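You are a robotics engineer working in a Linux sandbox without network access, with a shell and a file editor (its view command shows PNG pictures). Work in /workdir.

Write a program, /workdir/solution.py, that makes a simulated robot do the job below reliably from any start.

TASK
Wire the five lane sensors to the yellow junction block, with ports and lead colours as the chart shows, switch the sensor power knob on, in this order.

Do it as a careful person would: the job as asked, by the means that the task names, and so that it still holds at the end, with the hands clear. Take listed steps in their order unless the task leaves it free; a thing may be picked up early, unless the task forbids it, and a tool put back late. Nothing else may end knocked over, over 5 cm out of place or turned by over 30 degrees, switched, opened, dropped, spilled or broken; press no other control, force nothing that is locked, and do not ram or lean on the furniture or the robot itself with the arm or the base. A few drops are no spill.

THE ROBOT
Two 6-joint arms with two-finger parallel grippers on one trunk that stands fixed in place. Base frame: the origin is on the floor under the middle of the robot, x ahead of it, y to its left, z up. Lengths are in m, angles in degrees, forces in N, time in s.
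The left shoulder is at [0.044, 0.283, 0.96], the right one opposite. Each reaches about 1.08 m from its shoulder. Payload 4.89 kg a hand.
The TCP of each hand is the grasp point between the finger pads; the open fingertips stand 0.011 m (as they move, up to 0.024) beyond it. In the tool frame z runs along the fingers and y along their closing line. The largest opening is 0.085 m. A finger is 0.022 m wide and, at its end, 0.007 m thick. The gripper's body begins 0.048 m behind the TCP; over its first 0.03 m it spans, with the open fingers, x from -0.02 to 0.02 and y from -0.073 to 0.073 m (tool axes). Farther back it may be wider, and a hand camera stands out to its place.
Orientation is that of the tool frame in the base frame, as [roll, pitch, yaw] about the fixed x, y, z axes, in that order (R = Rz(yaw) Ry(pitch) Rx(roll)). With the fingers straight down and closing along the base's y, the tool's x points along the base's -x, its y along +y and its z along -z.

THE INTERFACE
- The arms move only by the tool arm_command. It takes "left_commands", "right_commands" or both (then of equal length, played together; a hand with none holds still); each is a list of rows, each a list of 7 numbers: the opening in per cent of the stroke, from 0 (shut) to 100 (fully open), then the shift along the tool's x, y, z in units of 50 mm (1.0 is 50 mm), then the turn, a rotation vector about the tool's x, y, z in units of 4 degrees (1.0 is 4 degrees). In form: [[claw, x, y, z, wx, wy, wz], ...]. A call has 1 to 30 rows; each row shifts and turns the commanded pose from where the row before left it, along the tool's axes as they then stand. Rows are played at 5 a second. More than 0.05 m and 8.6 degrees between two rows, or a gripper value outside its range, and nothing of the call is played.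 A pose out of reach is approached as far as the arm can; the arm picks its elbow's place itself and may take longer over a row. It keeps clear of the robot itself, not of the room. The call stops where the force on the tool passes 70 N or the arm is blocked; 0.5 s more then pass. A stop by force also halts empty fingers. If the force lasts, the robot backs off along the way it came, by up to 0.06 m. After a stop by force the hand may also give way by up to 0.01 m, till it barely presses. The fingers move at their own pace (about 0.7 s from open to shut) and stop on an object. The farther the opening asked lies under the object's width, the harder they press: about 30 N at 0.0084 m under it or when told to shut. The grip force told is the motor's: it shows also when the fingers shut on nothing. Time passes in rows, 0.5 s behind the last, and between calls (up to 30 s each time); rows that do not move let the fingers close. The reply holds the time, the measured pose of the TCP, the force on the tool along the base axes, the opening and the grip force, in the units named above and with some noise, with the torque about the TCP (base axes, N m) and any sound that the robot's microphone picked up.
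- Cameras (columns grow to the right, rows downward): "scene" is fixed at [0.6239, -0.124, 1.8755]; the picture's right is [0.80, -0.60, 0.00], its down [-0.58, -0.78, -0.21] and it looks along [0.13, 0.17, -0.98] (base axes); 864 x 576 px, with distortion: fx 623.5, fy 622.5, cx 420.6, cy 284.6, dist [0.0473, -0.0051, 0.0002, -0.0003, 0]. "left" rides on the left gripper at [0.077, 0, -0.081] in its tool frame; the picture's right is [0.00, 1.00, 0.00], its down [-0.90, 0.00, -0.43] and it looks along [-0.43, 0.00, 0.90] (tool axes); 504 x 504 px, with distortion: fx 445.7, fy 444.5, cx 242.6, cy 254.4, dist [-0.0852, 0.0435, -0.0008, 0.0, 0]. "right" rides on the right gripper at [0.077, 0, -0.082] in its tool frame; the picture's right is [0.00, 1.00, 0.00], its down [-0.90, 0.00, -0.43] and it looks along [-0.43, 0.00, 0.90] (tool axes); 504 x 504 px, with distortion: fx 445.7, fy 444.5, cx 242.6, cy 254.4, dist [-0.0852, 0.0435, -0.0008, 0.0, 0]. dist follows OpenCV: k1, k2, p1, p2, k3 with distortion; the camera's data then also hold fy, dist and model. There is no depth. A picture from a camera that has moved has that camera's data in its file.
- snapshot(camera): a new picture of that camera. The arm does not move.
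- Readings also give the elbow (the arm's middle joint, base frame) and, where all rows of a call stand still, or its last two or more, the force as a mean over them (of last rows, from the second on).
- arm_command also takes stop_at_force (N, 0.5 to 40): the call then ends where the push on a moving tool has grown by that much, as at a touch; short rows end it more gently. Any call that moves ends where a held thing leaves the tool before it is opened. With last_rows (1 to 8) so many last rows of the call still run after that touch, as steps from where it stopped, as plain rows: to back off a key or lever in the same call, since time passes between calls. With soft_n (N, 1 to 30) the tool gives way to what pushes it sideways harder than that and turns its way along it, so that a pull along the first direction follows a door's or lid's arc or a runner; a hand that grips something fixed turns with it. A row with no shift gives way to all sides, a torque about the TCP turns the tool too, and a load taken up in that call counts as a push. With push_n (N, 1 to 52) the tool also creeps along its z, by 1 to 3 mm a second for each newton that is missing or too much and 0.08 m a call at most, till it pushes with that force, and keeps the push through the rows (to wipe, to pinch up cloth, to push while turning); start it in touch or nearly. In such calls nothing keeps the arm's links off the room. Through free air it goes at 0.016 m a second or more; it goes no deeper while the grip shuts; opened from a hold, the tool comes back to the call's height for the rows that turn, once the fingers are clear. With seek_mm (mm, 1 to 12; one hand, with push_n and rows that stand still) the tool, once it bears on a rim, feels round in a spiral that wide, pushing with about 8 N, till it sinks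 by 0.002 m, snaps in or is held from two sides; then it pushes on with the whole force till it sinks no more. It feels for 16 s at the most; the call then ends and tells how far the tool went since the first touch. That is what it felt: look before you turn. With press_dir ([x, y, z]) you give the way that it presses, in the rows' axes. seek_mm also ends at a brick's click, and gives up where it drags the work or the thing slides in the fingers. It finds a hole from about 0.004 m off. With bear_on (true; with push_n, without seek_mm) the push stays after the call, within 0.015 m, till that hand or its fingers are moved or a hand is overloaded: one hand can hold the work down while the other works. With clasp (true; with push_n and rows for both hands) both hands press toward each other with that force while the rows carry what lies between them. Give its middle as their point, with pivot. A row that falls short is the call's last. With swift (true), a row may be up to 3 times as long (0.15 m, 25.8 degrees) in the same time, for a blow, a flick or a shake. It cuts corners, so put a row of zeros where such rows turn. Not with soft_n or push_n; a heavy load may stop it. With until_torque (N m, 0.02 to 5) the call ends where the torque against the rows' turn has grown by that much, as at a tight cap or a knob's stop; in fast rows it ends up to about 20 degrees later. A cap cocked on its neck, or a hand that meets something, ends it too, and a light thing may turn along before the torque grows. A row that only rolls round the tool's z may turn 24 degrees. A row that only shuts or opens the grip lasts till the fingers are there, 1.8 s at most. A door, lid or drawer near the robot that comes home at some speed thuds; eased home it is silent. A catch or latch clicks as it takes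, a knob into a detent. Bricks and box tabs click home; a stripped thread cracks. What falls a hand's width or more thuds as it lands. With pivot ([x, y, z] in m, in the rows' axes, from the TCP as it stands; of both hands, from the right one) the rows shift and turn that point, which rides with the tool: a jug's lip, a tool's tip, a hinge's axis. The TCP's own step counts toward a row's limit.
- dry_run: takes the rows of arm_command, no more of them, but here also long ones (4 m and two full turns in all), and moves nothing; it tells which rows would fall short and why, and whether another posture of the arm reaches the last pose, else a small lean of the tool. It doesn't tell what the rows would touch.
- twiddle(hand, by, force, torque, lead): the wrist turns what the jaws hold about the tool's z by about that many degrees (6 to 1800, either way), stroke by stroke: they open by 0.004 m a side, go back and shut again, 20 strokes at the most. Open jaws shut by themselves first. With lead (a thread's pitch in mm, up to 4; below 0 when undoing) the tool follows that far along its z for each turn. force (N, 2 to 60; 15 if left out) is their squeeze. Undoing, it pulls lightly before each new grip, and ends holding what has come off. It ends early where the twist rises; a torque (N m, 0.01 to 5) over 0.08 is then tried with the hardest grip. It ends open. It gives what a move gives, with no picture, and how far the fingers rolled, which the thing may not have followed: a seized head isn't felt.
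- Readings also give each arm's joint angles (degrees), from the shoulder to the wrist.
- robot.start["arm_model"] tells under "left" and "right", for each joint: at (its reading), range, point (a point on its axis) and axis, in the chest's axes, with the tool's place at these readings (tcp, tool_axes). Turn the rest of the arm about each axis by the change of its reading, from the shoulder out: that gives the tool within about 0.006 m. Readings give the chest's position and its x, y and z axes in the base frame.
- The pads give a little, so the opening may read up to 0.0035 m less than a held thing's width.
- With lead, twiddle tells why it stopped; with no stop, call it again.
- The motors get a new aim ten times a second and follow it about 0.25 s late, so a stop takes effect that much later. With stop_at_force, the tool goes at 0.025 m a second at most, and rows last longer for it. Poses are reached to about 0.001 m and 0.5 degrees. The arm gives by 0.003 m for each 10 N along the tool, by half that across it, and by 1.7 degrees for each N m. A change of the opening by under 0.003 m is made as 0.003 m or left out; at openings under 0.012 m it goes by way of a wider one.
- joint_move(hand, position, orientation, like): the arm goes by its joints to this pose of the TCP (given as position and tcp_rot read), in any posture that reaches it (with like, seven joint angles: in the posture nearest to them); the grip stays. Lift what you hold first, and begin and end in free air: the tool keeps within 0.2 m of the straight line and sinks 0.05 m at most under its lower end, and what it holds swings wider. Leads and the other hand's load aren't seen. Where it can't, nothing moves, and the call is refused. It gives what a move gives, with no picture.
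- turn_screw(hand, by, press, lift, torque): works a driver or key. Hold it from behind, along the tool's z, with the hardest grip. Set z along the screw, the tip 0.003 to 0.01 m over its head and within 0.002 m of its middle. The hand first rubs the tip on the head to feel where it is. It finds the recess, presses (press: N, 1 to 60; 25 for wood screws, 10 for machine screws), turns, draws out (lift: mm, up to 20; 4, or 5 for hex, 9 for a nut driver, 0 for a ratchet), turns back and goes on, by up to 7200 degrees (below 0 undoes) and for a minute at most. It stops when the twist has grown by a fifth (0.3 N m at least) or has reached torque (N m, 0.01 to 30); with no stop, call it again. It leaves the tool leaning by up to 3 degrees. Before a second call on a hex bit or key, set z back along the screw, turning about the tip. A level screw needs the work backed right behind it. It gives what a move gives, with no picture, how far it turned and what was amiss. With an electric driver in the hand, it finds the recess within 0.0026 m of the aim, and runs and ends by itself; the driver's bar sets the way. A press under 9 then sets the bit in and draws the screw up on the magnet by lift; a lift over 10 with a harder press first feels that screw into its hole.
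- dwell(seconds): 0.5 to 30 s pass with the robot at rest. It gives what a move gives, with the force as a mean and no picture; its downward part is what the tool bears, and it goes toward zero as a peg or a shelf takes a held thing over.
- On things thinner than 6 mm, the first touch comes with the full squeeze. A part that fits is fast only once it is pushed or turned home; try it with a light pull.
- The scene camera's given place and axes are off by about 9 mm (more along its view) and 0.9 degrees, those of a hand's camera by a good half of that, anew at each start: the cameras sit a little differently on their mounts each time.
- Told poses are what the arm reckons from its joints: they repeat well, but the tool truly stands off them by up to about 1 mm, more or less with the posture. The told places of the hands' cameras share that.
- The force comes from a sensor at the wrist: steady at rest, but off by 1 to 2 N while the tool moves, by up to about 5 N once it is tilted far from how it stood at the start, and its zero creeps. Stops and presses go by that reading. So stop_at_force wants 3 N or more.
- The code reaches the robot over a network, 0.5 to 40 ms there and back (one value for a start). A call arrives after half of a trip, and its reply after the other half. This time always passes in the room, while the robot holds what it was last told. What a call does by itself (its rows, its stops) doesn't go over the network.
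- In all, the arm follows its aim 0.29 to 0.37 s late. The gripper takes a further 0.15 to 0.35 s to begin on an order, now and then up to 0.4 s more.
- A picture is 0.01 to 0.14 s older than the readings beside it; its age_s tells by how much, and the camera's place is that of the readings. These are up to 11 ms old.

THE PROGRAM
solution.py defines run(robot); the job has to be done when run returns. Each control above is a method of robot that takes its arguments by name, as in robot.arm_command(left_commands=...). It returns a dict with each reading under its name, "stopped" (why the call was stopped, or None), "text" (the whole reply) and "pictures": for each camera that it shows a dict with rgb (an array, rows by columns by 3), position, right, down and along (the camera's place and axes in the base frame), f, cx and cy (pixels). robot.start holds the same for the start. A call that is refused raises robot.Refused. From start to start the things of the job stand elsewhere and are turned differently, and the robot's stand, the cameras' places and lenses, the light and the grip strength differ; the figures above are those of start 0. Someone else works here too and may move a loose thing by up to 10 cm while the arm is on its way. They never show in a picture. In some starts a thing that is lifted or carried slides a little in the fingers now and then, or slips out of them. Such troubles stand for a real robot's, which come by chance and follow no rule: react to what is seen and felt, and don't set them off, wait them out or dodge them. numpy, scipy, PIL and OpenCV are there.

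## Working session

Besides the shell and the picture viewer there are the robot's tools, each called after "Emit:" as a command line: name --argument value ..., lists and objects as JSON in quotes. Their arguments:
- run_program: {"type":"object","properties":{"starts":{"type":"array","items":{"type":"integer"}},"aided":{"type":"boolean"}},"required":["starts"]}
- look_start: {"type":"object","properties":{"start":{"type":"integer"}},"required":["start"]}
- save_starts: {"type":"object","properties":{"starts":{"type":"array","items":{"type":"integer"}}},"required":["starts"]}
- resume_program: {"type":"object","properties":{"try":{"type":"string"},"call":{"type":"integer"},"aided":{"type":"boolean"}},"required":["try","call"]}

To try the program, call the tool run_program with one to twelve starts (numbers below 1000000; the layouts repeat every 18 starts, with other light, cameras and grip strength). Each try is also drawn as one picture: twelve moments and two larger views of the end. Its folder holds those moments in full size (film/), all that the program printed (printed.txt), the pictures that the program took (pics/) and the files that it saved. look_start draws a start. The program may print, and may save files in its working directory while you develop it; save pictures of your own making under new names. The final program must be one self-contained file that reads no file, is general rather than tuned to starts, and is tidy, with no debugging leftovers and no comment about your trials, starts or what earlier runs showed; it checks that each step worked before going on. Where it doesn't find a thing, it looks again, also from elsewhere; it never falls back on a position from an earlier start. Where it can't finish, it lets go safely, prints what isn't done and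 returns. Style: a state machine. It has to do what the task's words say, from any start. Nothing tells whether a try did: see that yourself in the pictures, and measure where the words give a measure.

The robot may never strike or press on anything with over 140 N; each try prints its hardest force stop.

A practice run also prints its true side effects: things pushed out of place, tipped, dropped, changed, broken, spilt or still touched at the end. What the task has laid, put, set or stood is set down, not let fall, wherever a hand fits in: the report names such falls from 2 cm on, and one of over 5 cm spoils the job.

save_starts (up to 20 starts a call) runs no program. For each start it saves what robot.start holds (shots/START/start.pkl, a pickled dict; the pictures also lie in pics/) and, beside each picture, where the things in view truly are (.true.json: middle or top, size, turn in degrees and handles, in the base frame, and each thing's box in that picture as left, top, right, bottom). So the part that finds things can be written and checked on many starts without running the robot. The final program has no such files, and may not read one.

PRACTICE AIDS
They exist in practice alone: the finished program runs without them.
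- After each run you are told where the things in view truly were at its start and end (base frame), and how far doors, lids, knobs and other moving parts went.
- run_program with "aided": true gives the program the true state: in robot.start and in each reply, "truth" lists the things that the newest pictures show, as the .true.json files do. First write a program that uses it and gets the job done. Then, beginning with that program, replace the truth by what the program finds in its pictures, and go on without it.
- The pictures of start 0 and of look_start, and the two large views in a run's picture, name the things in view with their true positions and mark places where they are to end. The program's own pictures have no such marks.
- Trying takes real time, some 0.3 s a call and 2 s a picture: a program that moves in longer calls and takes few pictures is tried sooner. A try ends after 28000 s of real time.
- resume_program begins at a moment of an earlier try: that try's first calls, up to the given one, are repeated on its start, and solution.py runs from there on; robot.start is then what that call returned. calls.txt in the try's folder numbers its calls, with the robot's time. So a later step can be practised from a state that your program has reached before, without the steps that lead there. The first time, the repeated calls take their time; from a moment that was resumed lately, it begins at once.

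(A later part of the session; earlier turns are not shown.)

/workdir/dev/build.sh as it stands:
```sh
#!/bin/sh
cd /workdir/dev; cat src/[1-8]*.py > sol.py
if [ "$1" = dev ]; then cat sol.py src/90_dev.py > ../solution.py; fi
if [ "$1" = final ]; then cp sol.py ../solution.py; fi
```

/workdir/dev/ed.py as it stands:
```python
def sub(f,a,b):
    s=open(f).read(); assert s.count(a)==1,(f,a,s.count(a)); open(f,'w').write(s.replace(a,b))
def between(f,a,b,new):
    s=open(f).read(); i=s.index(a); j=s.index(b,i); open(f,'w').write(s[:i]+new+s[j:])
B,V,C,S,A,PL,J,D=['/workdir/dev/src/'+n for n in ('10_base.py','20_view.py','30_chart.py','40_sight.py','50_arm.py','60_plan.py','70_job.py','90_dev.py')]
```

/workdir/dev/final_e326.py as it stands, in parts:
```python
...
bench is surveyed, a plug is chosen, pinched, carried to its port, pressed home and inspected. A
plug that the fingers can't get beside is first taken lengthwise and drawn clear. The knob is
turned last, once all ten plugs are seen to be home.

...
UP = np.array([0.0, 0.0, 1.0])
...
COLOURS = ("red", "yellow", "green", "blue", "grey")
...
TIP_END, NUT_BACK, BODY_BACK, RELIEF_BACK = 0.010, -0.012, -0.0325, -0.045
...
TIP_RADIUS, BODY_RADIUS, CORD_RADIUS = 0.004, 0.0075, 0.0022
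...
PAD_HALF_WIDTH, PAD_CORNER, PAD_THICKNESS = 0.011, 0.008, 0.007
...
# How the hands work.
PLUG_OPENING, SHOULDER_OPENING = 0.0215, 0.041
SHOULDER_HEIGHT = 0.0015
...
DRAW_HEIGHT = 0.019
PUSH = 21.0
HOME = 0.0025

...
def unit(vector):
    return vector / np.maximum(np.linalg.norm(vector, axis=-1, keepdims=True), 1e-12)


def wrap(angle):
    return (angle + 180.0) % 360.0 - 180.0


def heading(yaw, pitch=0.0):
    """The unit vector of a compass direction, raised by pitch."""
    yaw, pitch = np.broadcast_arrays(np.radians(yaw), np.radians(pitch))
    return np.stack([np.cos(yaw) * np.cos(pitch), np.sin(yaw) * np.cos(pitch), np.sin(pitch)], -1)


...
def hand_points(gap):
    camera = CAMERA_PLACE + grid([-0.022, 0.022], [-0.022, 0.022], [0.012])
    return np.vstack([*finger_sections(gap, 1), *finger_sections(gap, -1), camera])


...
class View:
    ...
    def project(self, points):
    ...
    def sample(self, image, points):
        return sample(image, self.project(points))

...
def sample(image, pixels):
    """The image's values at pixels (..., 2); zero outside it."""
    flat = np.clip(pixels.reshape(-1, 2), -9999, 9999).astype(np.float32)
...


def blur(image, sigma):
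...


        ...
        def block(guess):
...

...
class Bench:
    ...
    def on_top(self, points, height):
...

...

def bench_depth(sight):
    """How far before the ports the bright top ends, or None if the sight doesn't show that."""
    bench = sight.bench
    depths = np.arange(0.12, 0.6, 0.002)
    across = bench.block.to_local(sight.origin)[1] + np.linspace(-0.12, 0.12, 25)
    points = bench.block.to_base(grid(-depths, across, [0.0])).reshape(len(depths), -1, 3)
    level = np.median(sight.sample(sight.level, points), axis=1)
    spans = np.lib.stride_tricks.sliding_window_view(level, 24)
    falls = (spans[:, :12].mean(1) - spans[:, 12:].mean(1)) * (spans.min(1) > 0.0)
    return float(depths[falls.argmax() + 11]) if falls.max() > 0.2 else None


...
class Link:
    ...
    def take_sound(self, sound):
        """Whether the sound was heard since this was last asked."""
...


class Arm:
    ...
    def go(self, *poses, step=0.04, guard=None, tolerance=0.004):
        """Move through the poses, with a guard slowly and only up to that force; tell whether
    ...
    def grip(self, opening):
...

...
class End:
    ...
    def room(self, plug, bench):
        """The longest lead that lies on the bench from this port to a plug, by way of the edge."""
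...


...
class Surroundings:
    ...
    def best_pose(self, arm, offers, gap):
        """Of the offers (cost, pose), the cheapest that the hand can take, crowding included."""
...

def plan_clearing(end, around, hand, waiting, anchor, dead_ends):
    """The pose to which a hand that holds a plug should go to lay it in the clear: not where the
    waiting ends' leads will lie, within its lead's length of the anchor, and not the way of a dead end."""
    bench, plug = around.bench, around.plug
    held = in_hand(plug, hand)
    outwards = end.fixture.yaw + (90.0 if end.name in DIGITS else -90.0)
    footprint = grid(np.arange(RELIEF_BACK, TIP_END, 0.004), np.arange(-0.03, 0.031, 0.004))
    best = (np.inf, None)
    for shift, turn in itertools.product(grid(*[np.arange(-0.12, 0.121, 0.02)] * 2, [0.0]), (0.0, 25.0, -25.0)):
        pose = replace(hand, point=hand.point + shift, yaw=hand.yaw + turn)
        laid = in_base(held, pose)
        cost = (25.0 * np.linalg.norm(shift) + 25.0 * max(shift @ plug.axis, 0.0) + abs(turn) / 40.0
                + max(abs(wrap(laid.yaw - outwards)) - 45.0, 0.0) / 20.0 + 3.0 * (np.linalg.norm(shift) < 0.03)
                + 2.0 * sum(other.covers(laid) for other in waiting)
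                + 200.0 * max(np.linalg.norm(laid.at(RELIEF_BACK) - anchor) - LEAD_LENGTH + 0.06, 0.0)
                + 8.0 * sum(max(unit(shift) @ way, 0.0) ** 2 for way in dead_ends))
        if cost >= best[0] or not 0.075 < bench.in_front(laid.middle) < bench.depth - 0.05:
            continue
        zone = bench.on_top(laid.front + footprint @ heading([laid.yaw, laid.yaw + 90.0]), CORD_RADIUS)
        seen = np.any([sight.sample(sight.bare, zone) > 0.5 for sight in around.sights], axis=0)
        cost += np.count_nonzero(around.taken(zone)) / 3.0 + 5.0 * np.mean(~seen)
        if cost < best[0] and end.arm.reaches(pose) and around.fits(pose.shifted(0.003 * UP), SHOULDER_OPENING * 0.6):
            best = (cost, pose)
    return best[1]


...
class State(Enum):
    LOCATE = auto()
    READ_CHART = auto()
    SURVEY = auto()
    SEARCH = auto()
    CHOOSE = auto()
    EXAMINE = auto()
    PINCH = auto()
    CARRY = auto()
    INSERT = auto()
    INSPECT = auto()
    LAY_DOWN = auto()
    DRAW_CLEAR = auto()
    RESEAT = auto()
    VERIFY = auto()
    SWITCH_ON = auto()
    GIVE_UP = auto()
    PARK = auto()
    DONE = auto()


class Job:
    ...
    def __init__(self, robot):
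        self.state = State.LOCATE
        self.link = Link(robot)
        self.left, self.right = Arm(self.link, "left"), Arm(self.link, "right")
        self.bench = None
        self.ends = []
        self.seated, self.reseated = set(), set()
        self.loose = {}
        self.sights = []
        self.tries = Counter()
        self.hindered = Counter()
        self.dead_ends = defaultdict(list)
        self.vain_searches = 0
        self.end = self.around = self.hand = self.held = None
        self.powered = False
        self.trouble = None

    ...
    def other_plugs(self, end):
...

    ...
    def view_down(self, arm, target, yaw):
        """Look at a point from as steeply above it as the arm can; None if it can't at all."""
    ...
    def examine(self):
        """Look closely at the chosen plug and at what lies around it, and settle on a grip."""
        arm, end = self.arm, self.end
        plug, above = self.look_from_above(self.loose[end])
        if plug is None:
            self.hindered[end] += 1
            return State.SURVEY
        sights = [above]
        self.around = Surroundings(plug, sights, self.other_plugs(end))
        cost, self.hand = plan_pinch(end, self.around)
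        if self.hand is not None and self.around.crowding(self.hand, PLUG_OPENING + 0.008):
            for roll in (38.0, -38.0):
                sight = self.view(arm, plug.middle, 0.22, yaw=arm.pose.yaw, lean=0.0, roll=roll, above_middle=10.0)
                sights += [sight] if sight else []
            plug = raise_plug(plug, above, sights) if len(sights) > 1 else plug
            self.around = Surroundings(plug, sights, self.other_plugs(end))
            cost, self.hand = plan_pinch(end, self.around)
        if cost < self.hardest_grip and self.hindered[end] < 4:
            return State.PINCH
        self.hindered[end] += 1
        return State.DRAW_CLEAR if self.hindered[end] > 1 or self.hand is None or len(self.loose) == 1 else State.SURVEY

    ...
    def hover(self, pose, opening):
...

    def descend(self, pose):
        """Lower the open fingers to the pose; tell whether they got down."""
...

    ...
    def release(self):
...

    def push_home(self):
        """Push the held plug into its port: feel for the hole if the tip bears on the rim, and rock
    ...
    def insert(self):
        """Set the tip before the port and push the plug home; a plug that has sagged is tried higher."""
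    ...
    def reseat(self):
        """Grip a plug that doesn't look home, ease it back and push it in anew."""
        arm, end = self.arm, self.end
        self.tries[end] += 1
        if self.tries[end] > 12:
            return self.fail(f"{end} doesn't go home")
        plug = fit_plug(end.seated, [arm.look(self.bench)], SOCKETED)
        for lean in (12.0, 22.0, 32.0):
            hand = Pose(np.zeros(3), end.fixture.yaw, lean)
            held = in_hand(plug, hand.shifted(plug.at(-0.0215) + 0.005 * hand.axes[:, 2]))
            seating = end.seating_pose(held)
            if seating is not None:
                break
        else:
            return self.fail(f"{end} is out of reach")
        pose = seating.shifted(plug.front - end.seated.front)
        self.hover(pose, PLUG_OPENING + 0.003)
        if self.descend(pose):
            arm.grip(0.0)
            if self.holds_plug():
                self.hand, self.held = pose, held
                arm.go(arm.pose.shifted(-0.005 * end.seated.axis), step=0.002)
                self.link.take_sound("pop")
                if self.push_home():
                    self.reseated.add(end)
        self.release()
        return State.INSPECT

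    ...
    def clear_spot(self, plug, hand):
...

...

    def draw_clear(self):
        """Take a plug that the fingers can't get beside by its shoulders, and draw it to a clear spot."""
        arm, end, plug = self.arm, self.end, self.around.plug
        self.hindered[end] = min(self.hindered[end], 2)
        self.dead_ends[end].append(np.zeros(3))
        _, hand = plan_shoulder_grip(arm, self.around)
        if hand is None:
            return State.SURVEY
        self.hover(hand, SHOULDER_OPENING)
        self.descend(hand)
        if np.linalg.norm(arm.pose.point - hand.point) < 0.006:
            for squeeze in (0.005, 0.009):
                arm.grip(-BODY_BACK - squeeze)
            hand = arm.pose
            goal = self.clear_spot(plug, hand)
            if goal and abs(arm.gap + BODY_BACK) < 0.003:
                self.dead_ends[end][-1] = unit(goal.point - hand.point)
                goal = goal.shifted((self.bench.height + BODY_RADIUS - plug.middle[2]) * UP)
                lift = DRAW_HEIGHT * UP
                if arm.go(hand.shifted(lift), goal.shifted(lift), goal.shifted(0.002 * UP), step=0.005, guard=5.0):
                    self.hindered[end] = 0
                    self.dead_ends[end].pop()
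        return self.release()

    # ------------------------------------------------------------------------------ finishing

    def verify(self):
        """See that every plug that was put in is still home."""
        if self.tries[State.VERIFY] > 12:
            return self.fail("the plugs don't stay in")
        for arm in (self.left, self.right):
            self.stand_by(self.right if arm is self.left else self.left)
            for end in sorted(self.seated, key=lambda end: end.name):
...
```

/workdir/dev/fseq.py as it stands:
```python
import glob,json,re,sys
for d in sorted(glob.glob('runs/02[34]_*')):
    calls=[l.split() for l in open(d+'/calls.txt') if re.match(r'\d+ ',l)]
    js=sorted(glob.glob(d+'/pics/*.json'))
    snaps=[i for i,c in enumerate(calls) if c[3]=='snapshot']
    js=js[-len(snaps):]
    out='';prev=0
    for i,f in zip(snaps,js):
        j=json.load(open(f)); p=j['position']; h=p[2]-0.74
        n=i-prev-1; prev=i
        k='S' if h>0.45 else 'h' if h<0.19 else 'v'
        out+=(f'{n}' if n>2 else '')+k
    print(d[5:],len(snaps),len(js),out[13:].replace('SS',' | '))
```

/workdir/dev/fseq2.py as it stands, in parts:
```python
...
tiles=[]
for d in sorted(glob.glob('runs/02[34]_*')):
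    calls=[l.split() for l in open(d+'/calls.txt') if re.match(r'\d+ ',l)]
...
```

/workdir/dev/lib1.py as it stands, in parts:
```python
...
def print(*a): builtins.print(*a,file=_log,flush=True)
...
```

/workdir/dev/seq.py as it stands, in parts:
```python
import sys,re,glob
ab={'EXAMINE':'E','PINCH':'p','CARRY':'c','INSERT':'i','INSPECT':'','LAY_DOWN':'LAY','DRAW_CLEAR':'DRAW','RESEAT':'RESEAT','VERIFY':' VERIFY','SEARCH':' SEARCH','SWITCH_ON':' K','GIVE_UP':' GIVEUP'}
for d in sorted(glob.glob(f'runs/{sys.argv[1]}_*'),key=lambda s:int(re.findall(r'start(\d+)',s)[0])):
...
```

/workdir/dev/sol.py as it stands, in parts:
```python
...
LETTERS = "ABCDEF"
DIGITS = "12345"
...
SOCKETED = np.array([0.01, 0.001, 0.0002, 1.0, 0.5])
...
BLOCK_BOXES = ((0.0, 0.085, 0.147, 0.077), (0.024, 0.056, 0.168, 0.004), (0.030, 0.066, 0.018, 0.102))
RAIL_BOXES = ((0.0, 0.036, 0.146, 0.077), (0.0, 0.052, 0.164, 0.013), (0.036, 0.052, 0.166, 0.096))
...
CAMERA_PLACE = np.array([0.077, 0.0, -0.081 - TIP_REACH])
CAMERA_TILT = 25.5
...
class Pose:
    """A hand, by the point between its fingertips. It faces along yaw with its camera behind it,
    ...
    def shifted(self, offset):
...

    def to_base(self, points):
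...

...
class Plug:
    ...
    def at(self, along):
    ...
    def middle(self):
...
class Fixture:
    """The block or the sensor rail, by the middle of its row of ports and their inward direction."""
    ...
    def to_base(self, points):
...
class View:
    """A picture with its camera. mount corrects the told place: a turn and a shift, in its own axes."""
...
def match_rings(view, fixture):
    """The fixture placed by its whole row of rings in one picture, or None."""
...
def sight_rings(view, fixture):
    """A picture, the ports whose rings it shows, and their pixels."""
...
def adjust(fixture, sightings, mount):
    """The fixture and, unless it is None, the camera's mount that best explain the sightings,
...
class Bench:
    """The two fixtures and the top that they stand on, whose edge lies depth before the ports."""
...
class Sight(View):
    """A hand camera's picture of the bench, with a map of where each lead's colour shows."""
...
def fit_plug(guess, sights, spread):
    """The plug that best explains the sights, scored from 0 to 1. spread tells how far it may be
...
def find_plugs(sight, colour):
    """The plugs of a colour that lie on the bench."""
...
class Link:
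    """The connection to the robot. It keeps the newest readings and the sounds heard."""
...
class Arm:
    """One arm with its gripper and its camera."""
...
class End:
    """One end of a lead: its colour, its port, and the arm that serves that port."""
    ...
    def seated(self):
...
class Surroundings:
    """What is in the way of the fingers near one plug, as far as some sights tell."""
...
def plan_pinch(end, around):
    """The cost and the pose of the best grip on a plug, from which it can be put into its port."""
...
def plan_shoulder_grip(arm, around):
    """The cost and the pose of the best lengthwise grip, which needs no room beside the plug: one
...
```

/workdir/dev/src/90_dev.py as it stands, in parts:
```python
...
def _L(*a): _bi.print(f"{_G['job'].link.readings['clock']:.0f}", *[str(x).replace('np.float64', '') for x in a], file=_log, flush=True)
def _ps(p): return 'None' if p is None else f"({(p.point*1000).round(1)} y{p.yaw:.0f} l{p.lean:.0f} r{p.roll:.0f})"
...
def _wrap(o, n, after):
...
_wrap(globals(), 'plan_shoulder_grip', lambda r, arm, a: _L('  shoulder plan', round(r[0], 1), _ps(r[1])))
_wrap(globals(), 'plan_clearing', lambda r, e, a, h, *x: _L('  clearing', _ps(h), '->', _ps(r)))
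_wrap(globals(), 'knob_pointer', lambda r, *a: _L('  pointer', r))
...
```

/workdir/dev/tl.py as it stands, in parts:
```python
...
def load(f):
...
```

View /workdir/runs/029_start471113/film.png

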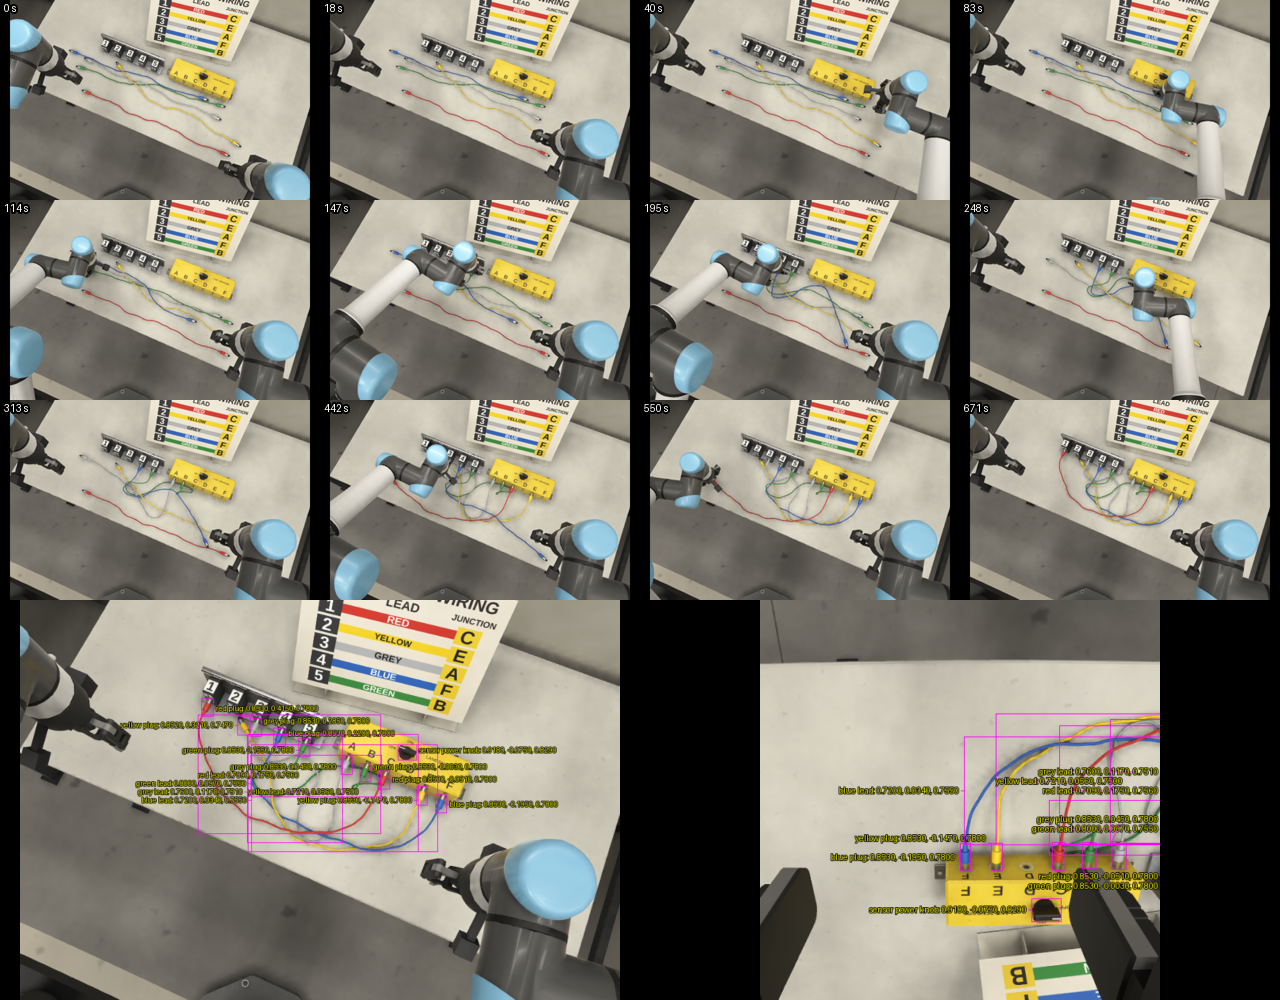

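```bash
cd /workdir && sed -i "s#'runs/02\[34\]_\*'#f'runs/{sys.argv[1]}_*'#" dev/fseq.py dev/fseq2.py && python dev/fseq.py 029; ls runs/029_start471113/pics/*.png | xargs -n1 basename | sed 's/.png//' | tr '\n' ' '
```

```text
029_start120451 80 80  | v9 | vh15v | vh14v | vh14v | vh14v | vh14v | vh14v | vhhh13v | vh15v | vh13v | vh24vvvvvvvvvvvv8v
029_start250009 84 84 Svh15v | vh32 | vh14v | v9 | vh14v | vh27v | vh14v | vh13v | v9 | vh14v | vh13v | vh13v | vh14vvvvvvvvvvvv8v
029_start31337 92 92 Sv9 | v10 | v9 | vhh14v | vh14v | vh15v | vh14v | vhh14v | v10 | vh24 | vh13v | vh13v | vh14v | vh13v | vh13vvvvvvvvvvvv7v
029_start333340 78 78 Svh16v | vhh14v | vh16v | vh14v | vh15v | vhh14v | vh13v | vhhh14v | vh13v | vh13vvvvvvvvvvvv8v
029_start471113 101 101 Sv9 | v10 | vh14v | vh15v | vh15v | vh14v | vh14v | vh14v | vh14v | v | v | vh14v | v | vh13v | v | v | v | v | v | v | v | v | v | 
029_start48210 77 77 Svh15v | vh14v | vh15v | vh14v | v9 | vh15v | vh14v | vh13v | vh13v | vh14v | vh14vvvvvvvvvvvv8v
029_start590002 78 78 Svh15v | vhh14v | vh16v | vh13v | vh14v | vhh14v | vh13v | vhhh14v | vh14v | vh14vvvvvvvvvvvv7v
029_start65003 77 77 Sv9 | vh14v | vh14v | vh15v | vh14v | vh13v | vh14v | vh14v | vh13v | vh13v | vh14vvvvvvvvvvvv7v
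029_start684217 90 90 Sv9 | v9 | vh14v | vh14v | vh15v | vh14v | vhhh14v | vhhh7 | vh14v | vhhh13v | vh14v | vh14v | vh13vvvvvvvvvvvv7v
029_start77777 80 80 Sv9 | v9 | vh14v | vh16v | vh15v | vh14v | vh14v | vh14v | vh14v | vh13v | vh14v | vh13vvvvvvvvvvvv7v
029_start803456 103 103 Svh14v | vh14v | vh13v | vh16v | v9 | vh15vvvv14vvvv14vvvv15vvvv14vvvv14vv | v9 | vh14v | vh12v | vh14v | vh13v | vh13vvvvvvvvvvvvvv8v
029_start999983 77 77 Sv9 | vh14v | vh16v | vh16v | vh13v | vh15v | vh14v | vh13v | vh14v | vh13v | vh14vvvvvvvvvvvv7v
000_left 000_right 000_scene 001_scene 005_right 007_right 009_right 012_right 014_right 018_left 021_left 023_left 025_left 028_left 030_scene 031_left 032_right 035_right 048_left 049_right 052_right 067_left 068_right 071_left 073_left 093_left 095_left 096_right 099_left 101_left 121_left 123_left 124_right 127_right 129_right 147_right 150_left 151_right 153_right 155_right 172_right 175_left 176_right 178_right 180_right 197_right 199_left 200_right 202_right 205_right 221_right 223_left 224_right 227_left 229_left 245_left 247_left 248_right 251_left 253_left 254_right 256_left 258_left 259_right 261_right 263_right 280_right 282_left 283_right 285_left 287_left 288_right 290_left 293_left 308_left 310_left 311_right 313_left 315_left 316_right 318_left 320_left 321_right 323_left 326_left 327_right 329_left 331_left 332_right 334_left 336_left 337_right 339_left 341_left 342_right 344_left 347_left 348_right 350_left 352_left 353_right 355_left 357_left 358_right 
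```

```bash
cd /workdir && python - <<'E'
import cv2,numpy as np,glob,json
d='runs/029_start471113/pics/'
a=[cv2.imread(d+n+'.png') for n in ('251_left','285_left','355_left')]
e='runs/029_start803456/pics/'
fs=sorted(glob.glob(e+'*.png')); print(' '.join(f.split('/')[-1][:-4] for f in fs[30:72]))
cv2.imwrite('dev/o.png',np.hstack(a))
E
```

```text
114_left 115_right 118_right 120_right 140_right 142_left 143_right 146_right 157_left 158_right 160_right 163_right 181_right 183_right 185_right 186_right 203_right 205_right 207_right 208_right 225_right 227_right 229_right 230_right 248_right 250_right 252_right 253_right 270_right 272_right 274_right 275_right 291_right 294_right 296_left 297_right 299_right 310_left 311_right 313_right 315_right 331_right
```

View /workdir/dev/o.png

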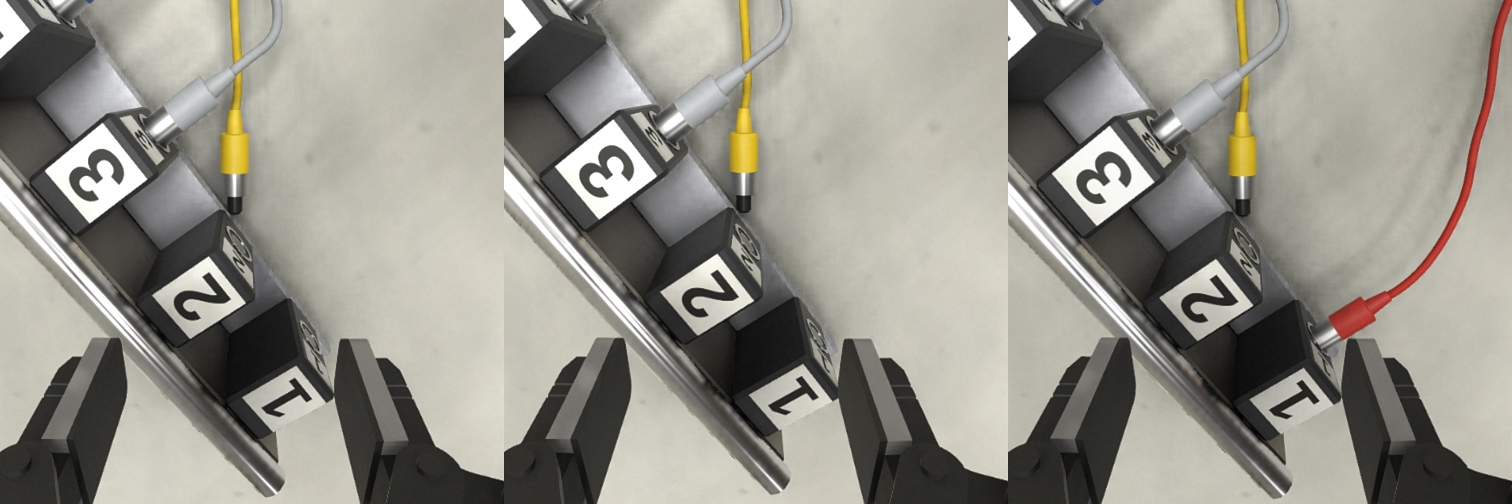

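```bash
cd /workdir && cat > dev/fin.py <<'E'
"""Rebuild bench, mounts and sights from the pictures of a run without hooks."""
import glob,json,pickle,cv2,numpy as np,sys
from sol import *
np.set_printoptions(suppress=True,precision=1,linewidth=200)
def pic(d,n):
    f=glob.glob(f'runs/{d}/pics/{n}.json')[0]; j=json.load(open(f)); j['rgb']=cv2.imread(f[:-4]+'png')[...,::-1].copy(); return j
def hand_of(p):
    cam=np.column_stack([p[k] for k in('right','down','along')])
    t=np.radians(CAMERA_TILT); loc=np.column_stack([[0,1,0],[-np.cos(t),0,-np.sin(t)],[-np.sin(t),0,np.cos(t)]])
    axes=cam@loc.T
    yaw,roll,back=Rotation.from_matrix(axes*[-1,1,-1]).as_euler('ZXY',degrees=True)
    h=Pose(np.zeros(3),yaw,-back,roll); return h.shifted(np.array(p['position'])-h.to_base(CAMERA_PLACE))
def rebuild(d,y):
    names=[f.split('/')[-1][:-5] for f in sorted(glob.glob(f'runs/{d}/pics/*.json'))]
    out={}
    for side,fx,ns in(('right',Fixture(LETTERS,0.048,BLOCK_BOXES,np.array([0.87,y,0.78]),0.),names[4:9]),('left',Fixture(DIGITS,0.065,RAIL_BOXES,np.array([0.87,y+0.36,0.78]),0.),names[9:14])):
        P=[pic(d,n) for n in ns]; fx=match_rings(View(P[0]),fx); m=np.zeros(6)
        for _ in range(2):
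            s=[sight_rings(View(p,m),fx) for p in P]; fx,m,e=adjust(fx,[x for x in s if len(x[1])],m)
        out[side]=fx,m
    bench=Bench(out['right'][0],out['left'][0],0.31)
    def sight(n,gap=0.06):
        p=pic(d,n); return Sight(p,out[n.split('_')[1]][1],hand_of(p),gap,bench)
    return bench,sight
class R:
    start=pickle.load(open('shots/0/start.pkl','rb'))
link=Link(R); left,right=Arm(link,'left'),Arm(link,'right')
E
cat > dev/t30.py <<'E'
from fin import *
bench,sight=rebuild('029_start471113',-0.075)
s=sight('355_left'); pl=find_plugs(s,'yellow'); print([(p.middle*1000,p.yaw,p.score) for p in pl])
others=[End(c,bench.rail,n,left).seated for c,n in(('red','1'),('grey','3'),('blue','4'),('green','5'))]
e=End('yellow',bench.rail,'2',left)
for o in (others,[]):
    a=Surroundings(pl[0],[s],o); print(plan_pinch(e,a),plan_shoulder_grip(left,a))
for n in ('031_left','067_left','095_left','123_left','150_left','175_left','199_left','223_left','247_left'):
    s=sight(n,0.085); pl=[p for p in find_plugs(s,'yellow') if p.middle[1]>0.2]
    print(n,[(p.middle*1000,round(p.yaw),round(p.score,2),round(plan_pinch(e,Surroundings(p,[s],[]))[0],1)) for p in pl])
bench,sight=rebuild('029_start803456',-0.175)
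ims=[]
for n in ('181','183','185','203','205','207','225','270','272','274','291','294'):
    s=sight(n+'_right'); r=[]
    for c,k in(('grey','A'),('green','B'),('red','C')):
        e=End(c,bench.block,k,right); p=fit_plug(replace(e.seated,front=e.seated.at(-0.002)),[s],SOCKETED)
        r.append((k,round(float((e.seated.front-p.front)@e.seated.axis*1000),1),round(float(p.score),2)))
    print(n,r); ims.append(s.rgb[...,::-1])
cv2.imwrite('dev/o.png',np.vstack([np.hstack(ims[:3]),np.hstack(ims[-3:])]))
E
PYTHONPATH=dev:$PYTHONPATH python dev/t30.py
```

```text
[(array([849. , 316. , 747.7]), 54.85852728342083, np.float64(0.899264952483593))]
(inf, None) (inf, None)
(inf, None) (inf, None)
031_left [(array([827.4, 319.9, 747.7]), 58, np.float64(0.84), np.float64(2.1))]
067_left [(array([826.9, 319.6, 747.7]), 57, np.float64(0.84), np.float64(0.5))]
095_left [(array([827.6, 321.6, 747.7]), 59, np.float64(0.84), np.float64(1.1))]
123_left [(array([831.9, 324.1, 747.7]), 66, np.float64(0.84), np.float64(2.5))]
150_left [(array([833.1, 325.7, 747.7]), 66, np.float64(0.84), np.float64(3.0))]
175_left [(array([821. , 320.6, 747.7]), 56, np.float64(0.84), np.float64(0.0))]
199_left [(array([818.8, 321.5, 747.7]), 57, np.float64(0.84), np.float64(0.0))]
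223_left [(array([843.3, 344.2, 747.7]), 42, np.float64(0.86), np.float64(2.3)), (array([729.5, 236.4, 747.7]), 32, np.float64(0.48), np.float64(144.2))]
247_left [(array([848.2, 315.5, 747.7]), 54, np.float64(0.86), inf)]
181 [('A', 6.4, 0.74), ('B', -0.6, 0.74), ('C', 73.1, 0.0)]
183 [('A', 3.1, 0.73), ('B', -0.1, 0.79), ('C', 15.6, 0.0)]
185 [('A', 5.9, 0.69), ('B', -0.2, 0.74), ('C', 25.3, 0.0)]
203 [('A', 5.6, 0.76), ('B', -0.7, 0.74), ('C', 73.0, 0.0)]
205 [('A', 3.2, 0.75), ('B', 0.0, 0.79), ('C', 15.8, 0.0)]
207 [('A', 6.0, 0.7), ('B', -0.1, 0.74), ('C', 25.4, 0.0)]
225 [('A', 6.2, 0.76), ('B', -0.3, 0.74), ('C', 73.1, 0.0)]
270 [('A', 5.3, 0.77), ('B', -0.4, 0.74), ('C', 73.1, 0.0)]
272 [('A', 3.1, 0.73), ('B', 0.1, 0.79), ('C', 15.6, 0.0)]
274 [('A', 6.6, 0.71), ('B', 0.1, 0.74), ('C', 25.5, 0.0)]
291 [('A', 6.2, 0.77), ('B', -0.3, 0.75), ('C', 73.0, 0.0)]
294 [('A', 2.3, 0.73), ('B', -0.0, 0.79), ('C', 15.5, 0.0)]
```

View /workdir/dev/o.png

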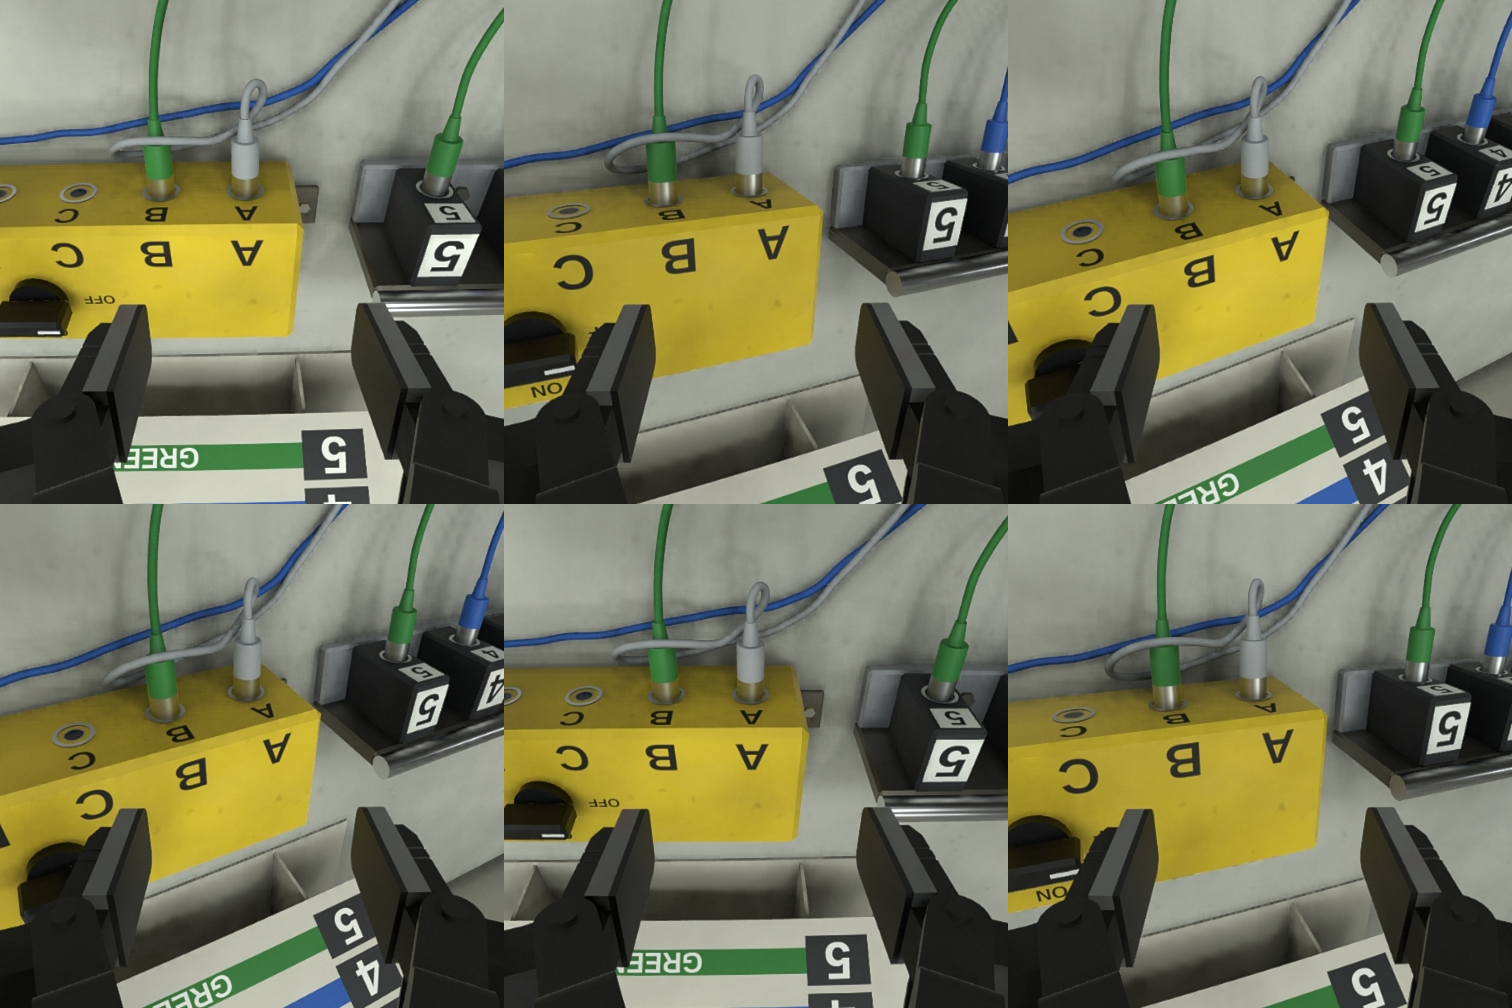

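```bash
cd /workdir && cp -r dev/src dev/src_run029 && cat > dev/e_final2.py <<'E'
from ed import *
sub(B,'''plug that the fingers can't get beside is first taken lengthwise and drawn clear. The knob is
turned last, once all ten plugs are seen to be home.''','''plug that the fingers can't get beside is first drawn clear, lengthwise or by its lead. The knob is
turned last, once all ten plugs are seen to be home.''')
sub(B,'PLUG_OPENING, SHOULDER_OPENING = 0.0215, 0.041','PLUG_OPENING, SHOULDER_OPENING, LEAD_OPENING = 0.0215, 0.041, 0.016')
sub(B,'PUSH = 21.0\n','PUSH, LIGHT_PULL = 21.0, 6.0\n')
sub(S,'''def bench_depth(sight):''','''def trace_lead(sight, plug):
    """Points on the lead behind a plug and its directions there, as far as the sight shows it."""
    shown = blur(sight.colours[plug.colour], 1.5)
    point, yaw = sight.bench.on_top(plug.at(RELIEF_BACK), 2 * CORD_RADIUS), plug.yaw + 180.0
    turns = np.arange(-36.0, 37.0, 3.0)
    trail = []
    for _ in range(24):
        ahead = point + np.multiply.outer(np.linspace(0.003, 0.018, 6), heading(yaw + turns))
        scores = sight.sample(shown, ahead).mean(0) - np.abs(turns) / 400.0
        if scores.max() < 0.2:
            break
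        yaw += turns[scores.argmax()]
        point = point + 0.006 * heading(yaw)
        trail.append((point, yaw))
    return trail


def bench_depth(sight):''')
sub(PL,'''def plan_clearing(''','''def plan_lead_grip(arm, around):
    """The cost and the pose of the best grip on a lead, as near to its plug as there is room."""
    offers = []
    for steps, (point, yaw) in enumerate(trace_lead(around.sights[0], around.plug)):
        for facing, lean in itertools.product((yaw, yaw + 180.0), (0.0, 12.0, -12.0, 24.0)):
            height = 0.0008 + PAD_CORNER * np.sin(np.radians(abs(lean)))
            pose = Pose(around.bench.on_top(point, height), wrap(facing), lean)
            offers.append((steps + abs(lean) / 12.0 + abs(pose.yaw) / 90.0, pose))
    return around.best_pose(arm, offers, LEAD_OPENING)


def plan_clearing(''')
sub(J,'''    DRAW_CLEAR = auto()
''','''    DRAW_PLUG = auto()
    DRAW_LEAD = auto()
''')
sub(J,'return State.DRAW_CLEAR if','return State.DRAW_PLUG if')
between(J,'''    def draw_clear(self):''','''    # ------------------------------------------------------------------------------ finishing''','''    def draw_plug(self):
        """Take a plug that the fingers can't get beside by its shoulders, and draw it clear."""
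        _, hand = plan_shoulder_grip(self.arm, self.around)
        if hand is None or len(self.dead_ends[self.end]) % 3 == 2:
            return State.DRAW_LEAD
        return self.draw_clear(hand, SHOULDER_OPENING, -BODY_BACK)

    def draw_lead(self):
        """Take the lead of a plug that is hemmed in, and draw the plug clear by that."""
        plug, sights = self.around.plug, self.around.sights
        behind = self.view_down(self.arm, plug.at(2 * RELIEF_BACK), plug.yaw)
        self.around = Surroundings(plug, [behind, *sights] if behind else sights, self.other_plugs(self.end))
        _, hand = plan_lead_grip(self.arm, self.around)
        return self.draw_clear(hand, LEAD_OPENING, 2 * CORD_RADIUS)

    def draw_clear(self, hand, opening, width):
        """Grip what has that width at the pose and draw it to a clear spot; note a way that fails."""
        arm, end, plug = self.arm, self.end, self.around.plug
        self.hindered[end] = min(self.hindered[end], 2)
        self.dead_ends[end].append(np.zeros(3))
        if hand is None:
            return State.SURVEY
        self.hover(hand, opening)
        self.descend(hand)
        if np.linalg.norm(arm.pose.point - hand.point) < 0.006:
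            for squeeze in (0.005, 0.009):
                arm.grip(max(width - squeeze, 0.0))
            hand = arm.pose
            goal = self.clear_spot(plug, hand)
            if goal and abs(arm.gap - width) < 0.003:
                self.dead_ends[end][-1] = unit(goal.point - hand.point)
                goal = goal.shifted((self.bench.height - min(plug.middle[2] - BODY_RADIUS, hand.point[2])) * UP)
                lift = DRAW_HEIGHT * UP
                if arm.go(hand.shifted(lift), goal.shifted(lift), goal.shifted(0.002 * UP), step=0.005, guard=5.0):
                    self.hindered[end] = 0
                    self.dead_ends[end].pop()
        return self.release()

''')
sub(J,'''"""Grip a plug that doesn't look home, ease it back and push it in anew."""''','''"""Grip a plug that doesn't look home, try it with a light pull and push it in anew. It is
        proven if it bears the pull or snaps in."""''')
sub(J,'''                arm.go(arm.pose.shifted(-0.005 * end.seated.axis), step=0.002)
                self.link.take_sound("pop")
                if self.push_home():
                    self.reseated.add(end)
''','''                gave_way = arm.go(arm.pose.shifted(-0.006 * end.seated.axis), step=0.001, guard=LIGHT_PULL)
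                popped = self.link.take_sound("pop")
                if self.push_home() or not (gave_way or popped):
                    self.proven.add(end)
''')
s=open(J).read().replace('self.reseated','self.proven'); open(J,'w').write(s)
sub(D,"_wrap(globals(), 'plan_clearing'","_wrap(globals(), 'plan_lead_grip', lambda r, arm, a: _L('  lead plan', round(r[0], 1), _ps(r[1])))\n_wrap(globals(), 'plan_clearing'")
s=open('/workdir/dev/seq.py').read().replace("'DRAW_CLEAR':'DRAW'","'DRAW_CLEAR':'DRAW','DRAW_PLUG':'DRAW','DRAW_LEAD':'LEAD'"); open('/workdir/dev/seq.py','w').write(s)
E
PYTHONPATH=dev:$PYTHONPATH python dev/e_final2.py && sh dev/build.sh dev && cat > dev/t31.py <<'E'
from fin import *
import fin,os
bench,sight=rebuild('029_start471113',-0.075)
others=[End(c,bench.rail,n,left).seated for c,n in(('red','1'),('grey','3'),('blue','4'),('green','5'))]
pl=find_plugs(sight('355_left'),'yellow')[0]; ims=[]
for n,g in (('355_left',0.06),('357_left',0.085)):
    s=sight(n,g); im=s.rgb[...,::-1].copy()
    for p,y in trace_lead(s,pl): cv2.circle(im,tuple(s.project(p).round().astype(int)),2,(255,0,255),-1)
    a=Surroundings(pl,[s],others); c,h=plan_lead_grip(left,a); print(c,h)
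    for q in h.to_base(hand_points(LEAD_OPENING)[[0,2,3,5,60,62,63,65]]): cv2.circle(im,tuple(s.project(q).round().astype(int)),2,(0,0,255),-1)
    ims.append(im)
cv2.imwrite('dev/o.png',np.hstack(ims))
def fake(d,y,seated):
    bench,sight=rebuild(d,y); os.makedirs(f'runs/fake{d[9:]}',exist_ok=True)
    M=sight.__closure__[[type(c.cell_contents) for c in sight.__closure__].index(dict)].cell_contents
    for k,side in enumerate(('left','right')):
        pickle.dump(dict(mount=M[side][1],bench=(bench.block.middle,bench.block.yaw,bench.rail.middle,bench.rail.yaw,0.305),seated=seated),open(f'runs/fake{d[9:]}/p00{k}_x_{side}.pkl','wb'))
ALL=[(c,n) for c,ns in {'red':'1C','yellow':'2E','grey':'3A','blue':'4F','green':'5B'}.items() for n in ns]
fake('029_start471113',-0.075,[x for x in ALL if x[1]!='2'])
E
PYTHONPATH=dev:$PYTHONPATH python dev/t31.py; grep -h "loose depth" runs/021_start1007/log.txt | head -1 | cut -c1-40; sed -n 268,280p runs/029_start471113/calls.txt; echo "fake471113 9" > dev/resume.txt
```

```text
7.6428725253713425 Pose(point=array([0.8, 0.3, 0.7]), yaw=np.float64(57.85852728342081), lean=0.0, roll=0.0)
48.576205858704675 Pose(point=array([0.8, 0.3, 0.7]), yaw=np.float64(51.85852728342081), lean=24.0, roll=0.0)
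35   loose depth 0.298 ['1:red [644 406]
268 585.7 s snapshot
269 590.2 s arm_command
270 590.2 s snapshot
271 595.0 s arm_command
272 595.0 s snapshot
273 595.1 s snapshot
274 599.5 s arm_command
275 599.5 s snapshot
276 604.2 s arm_command
277 604.2 s snapshot
278 604.3 s snapshot
279 609.0 s arm_command
280 609.0 s snapshot
```

View /workdir/dev/o.png

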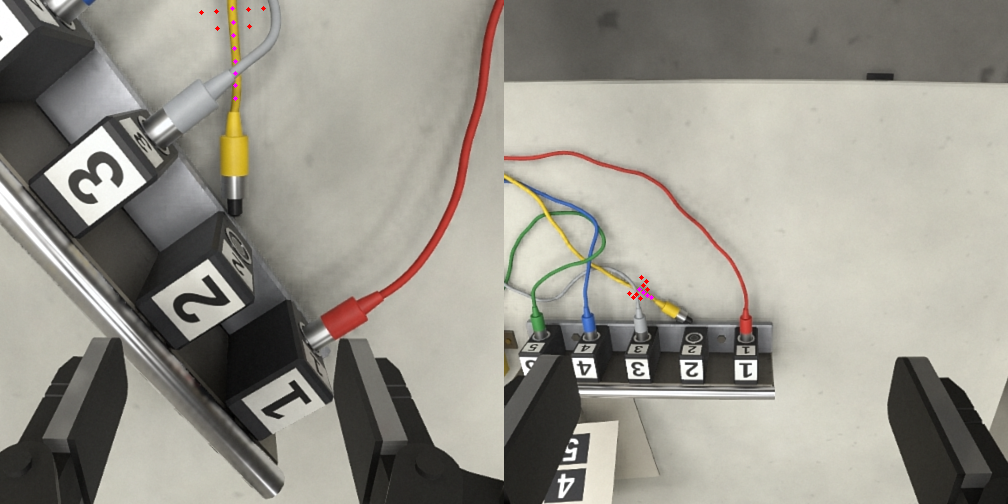

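```bash
cd /workdir && python - <<'E'
import sys; sys.path.insert(0,'dev')
from ed import *
between(S,'def trace_lead(','def bench_depth(','''def trace_lead(sight, plug):
    """Points where the lead behind a plug shows, and its directions there; it may pass under others."""
    shown = blur(sight.colours[plug.colour], 1.5)
    likely = 0.6 * shown + 0.4 * blur(sum(sight.colours.values()), 1.5)
    point, yaw = sight.bench.on_top(plug.at(RELIEF_BACK), 2 * CORD_RADIUS), plug.yaw + 180.0
    turns = np.arange(-36.0, 37.0, 3.0)
    trail = []
    for _ in range(24):
        ahead = point + np.multiply.outer(np.linspace(0.003, 0.024, 8), heading(yaw + turns))
        scores = sight.sample(likely, ahead).mean(0) - np.abs(turns) / 400.0
        if scores.max() < 0.15:
            break
        yaw += turns[scores.argmax()]
        point = point + 0.006 * heading(yaw)
        if sight.sample(shown, point) > 0.3:
            trail.append((point, yaw))
    return trail


''')
E
sh dev/build.sh dev && cat > dev/t32.py <<'E'
from fin import *
import random
random.seed(1); ims=[]
fs=sorted(glob.glob('runs/021_*/p*_examine_*.pkl')); random.shuffle(fs)
for f in fs:
    d=pickle.load(open(f,'rb')); p=dict(d['pic'],rgb=cv2.imdecode(d['jpg'],1))
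    bm,by,rm,ry,dep=d['bench']; bench=Bench(Fixture(LETTERS,0.048,BLOCK_BOXES,bm,by),Fixture(DIGITS,0.065,RAIL_BOXES,rm,ry),dep)
    s=Sight(p,d['mount'],Pose(*d['pose']),d['gap'],bench); im=s.rgb[...,::-1].copy(); n=0
    for c in COLOURS:
        for pl in find_plugs(s,c):
            if pl.score<0.62: continue
            T=trace_lead(s,pl); n+=len(T)
            for q,y in T: cv2.circle(im,tuple(s.project(q).round().astype(int)),2,(255,0,255),-1)
    if n>28: ims.append(im)
    if len(ims)==6: break
cv2.imwrite('dev/o.png',np.vstack([np.hstack(ims[:3]),np.hstack(ims[3:])]))
E
PYTHONPATH=dev:$PYTHONPATH python dev/t32.py
```

```text
(no output)
```

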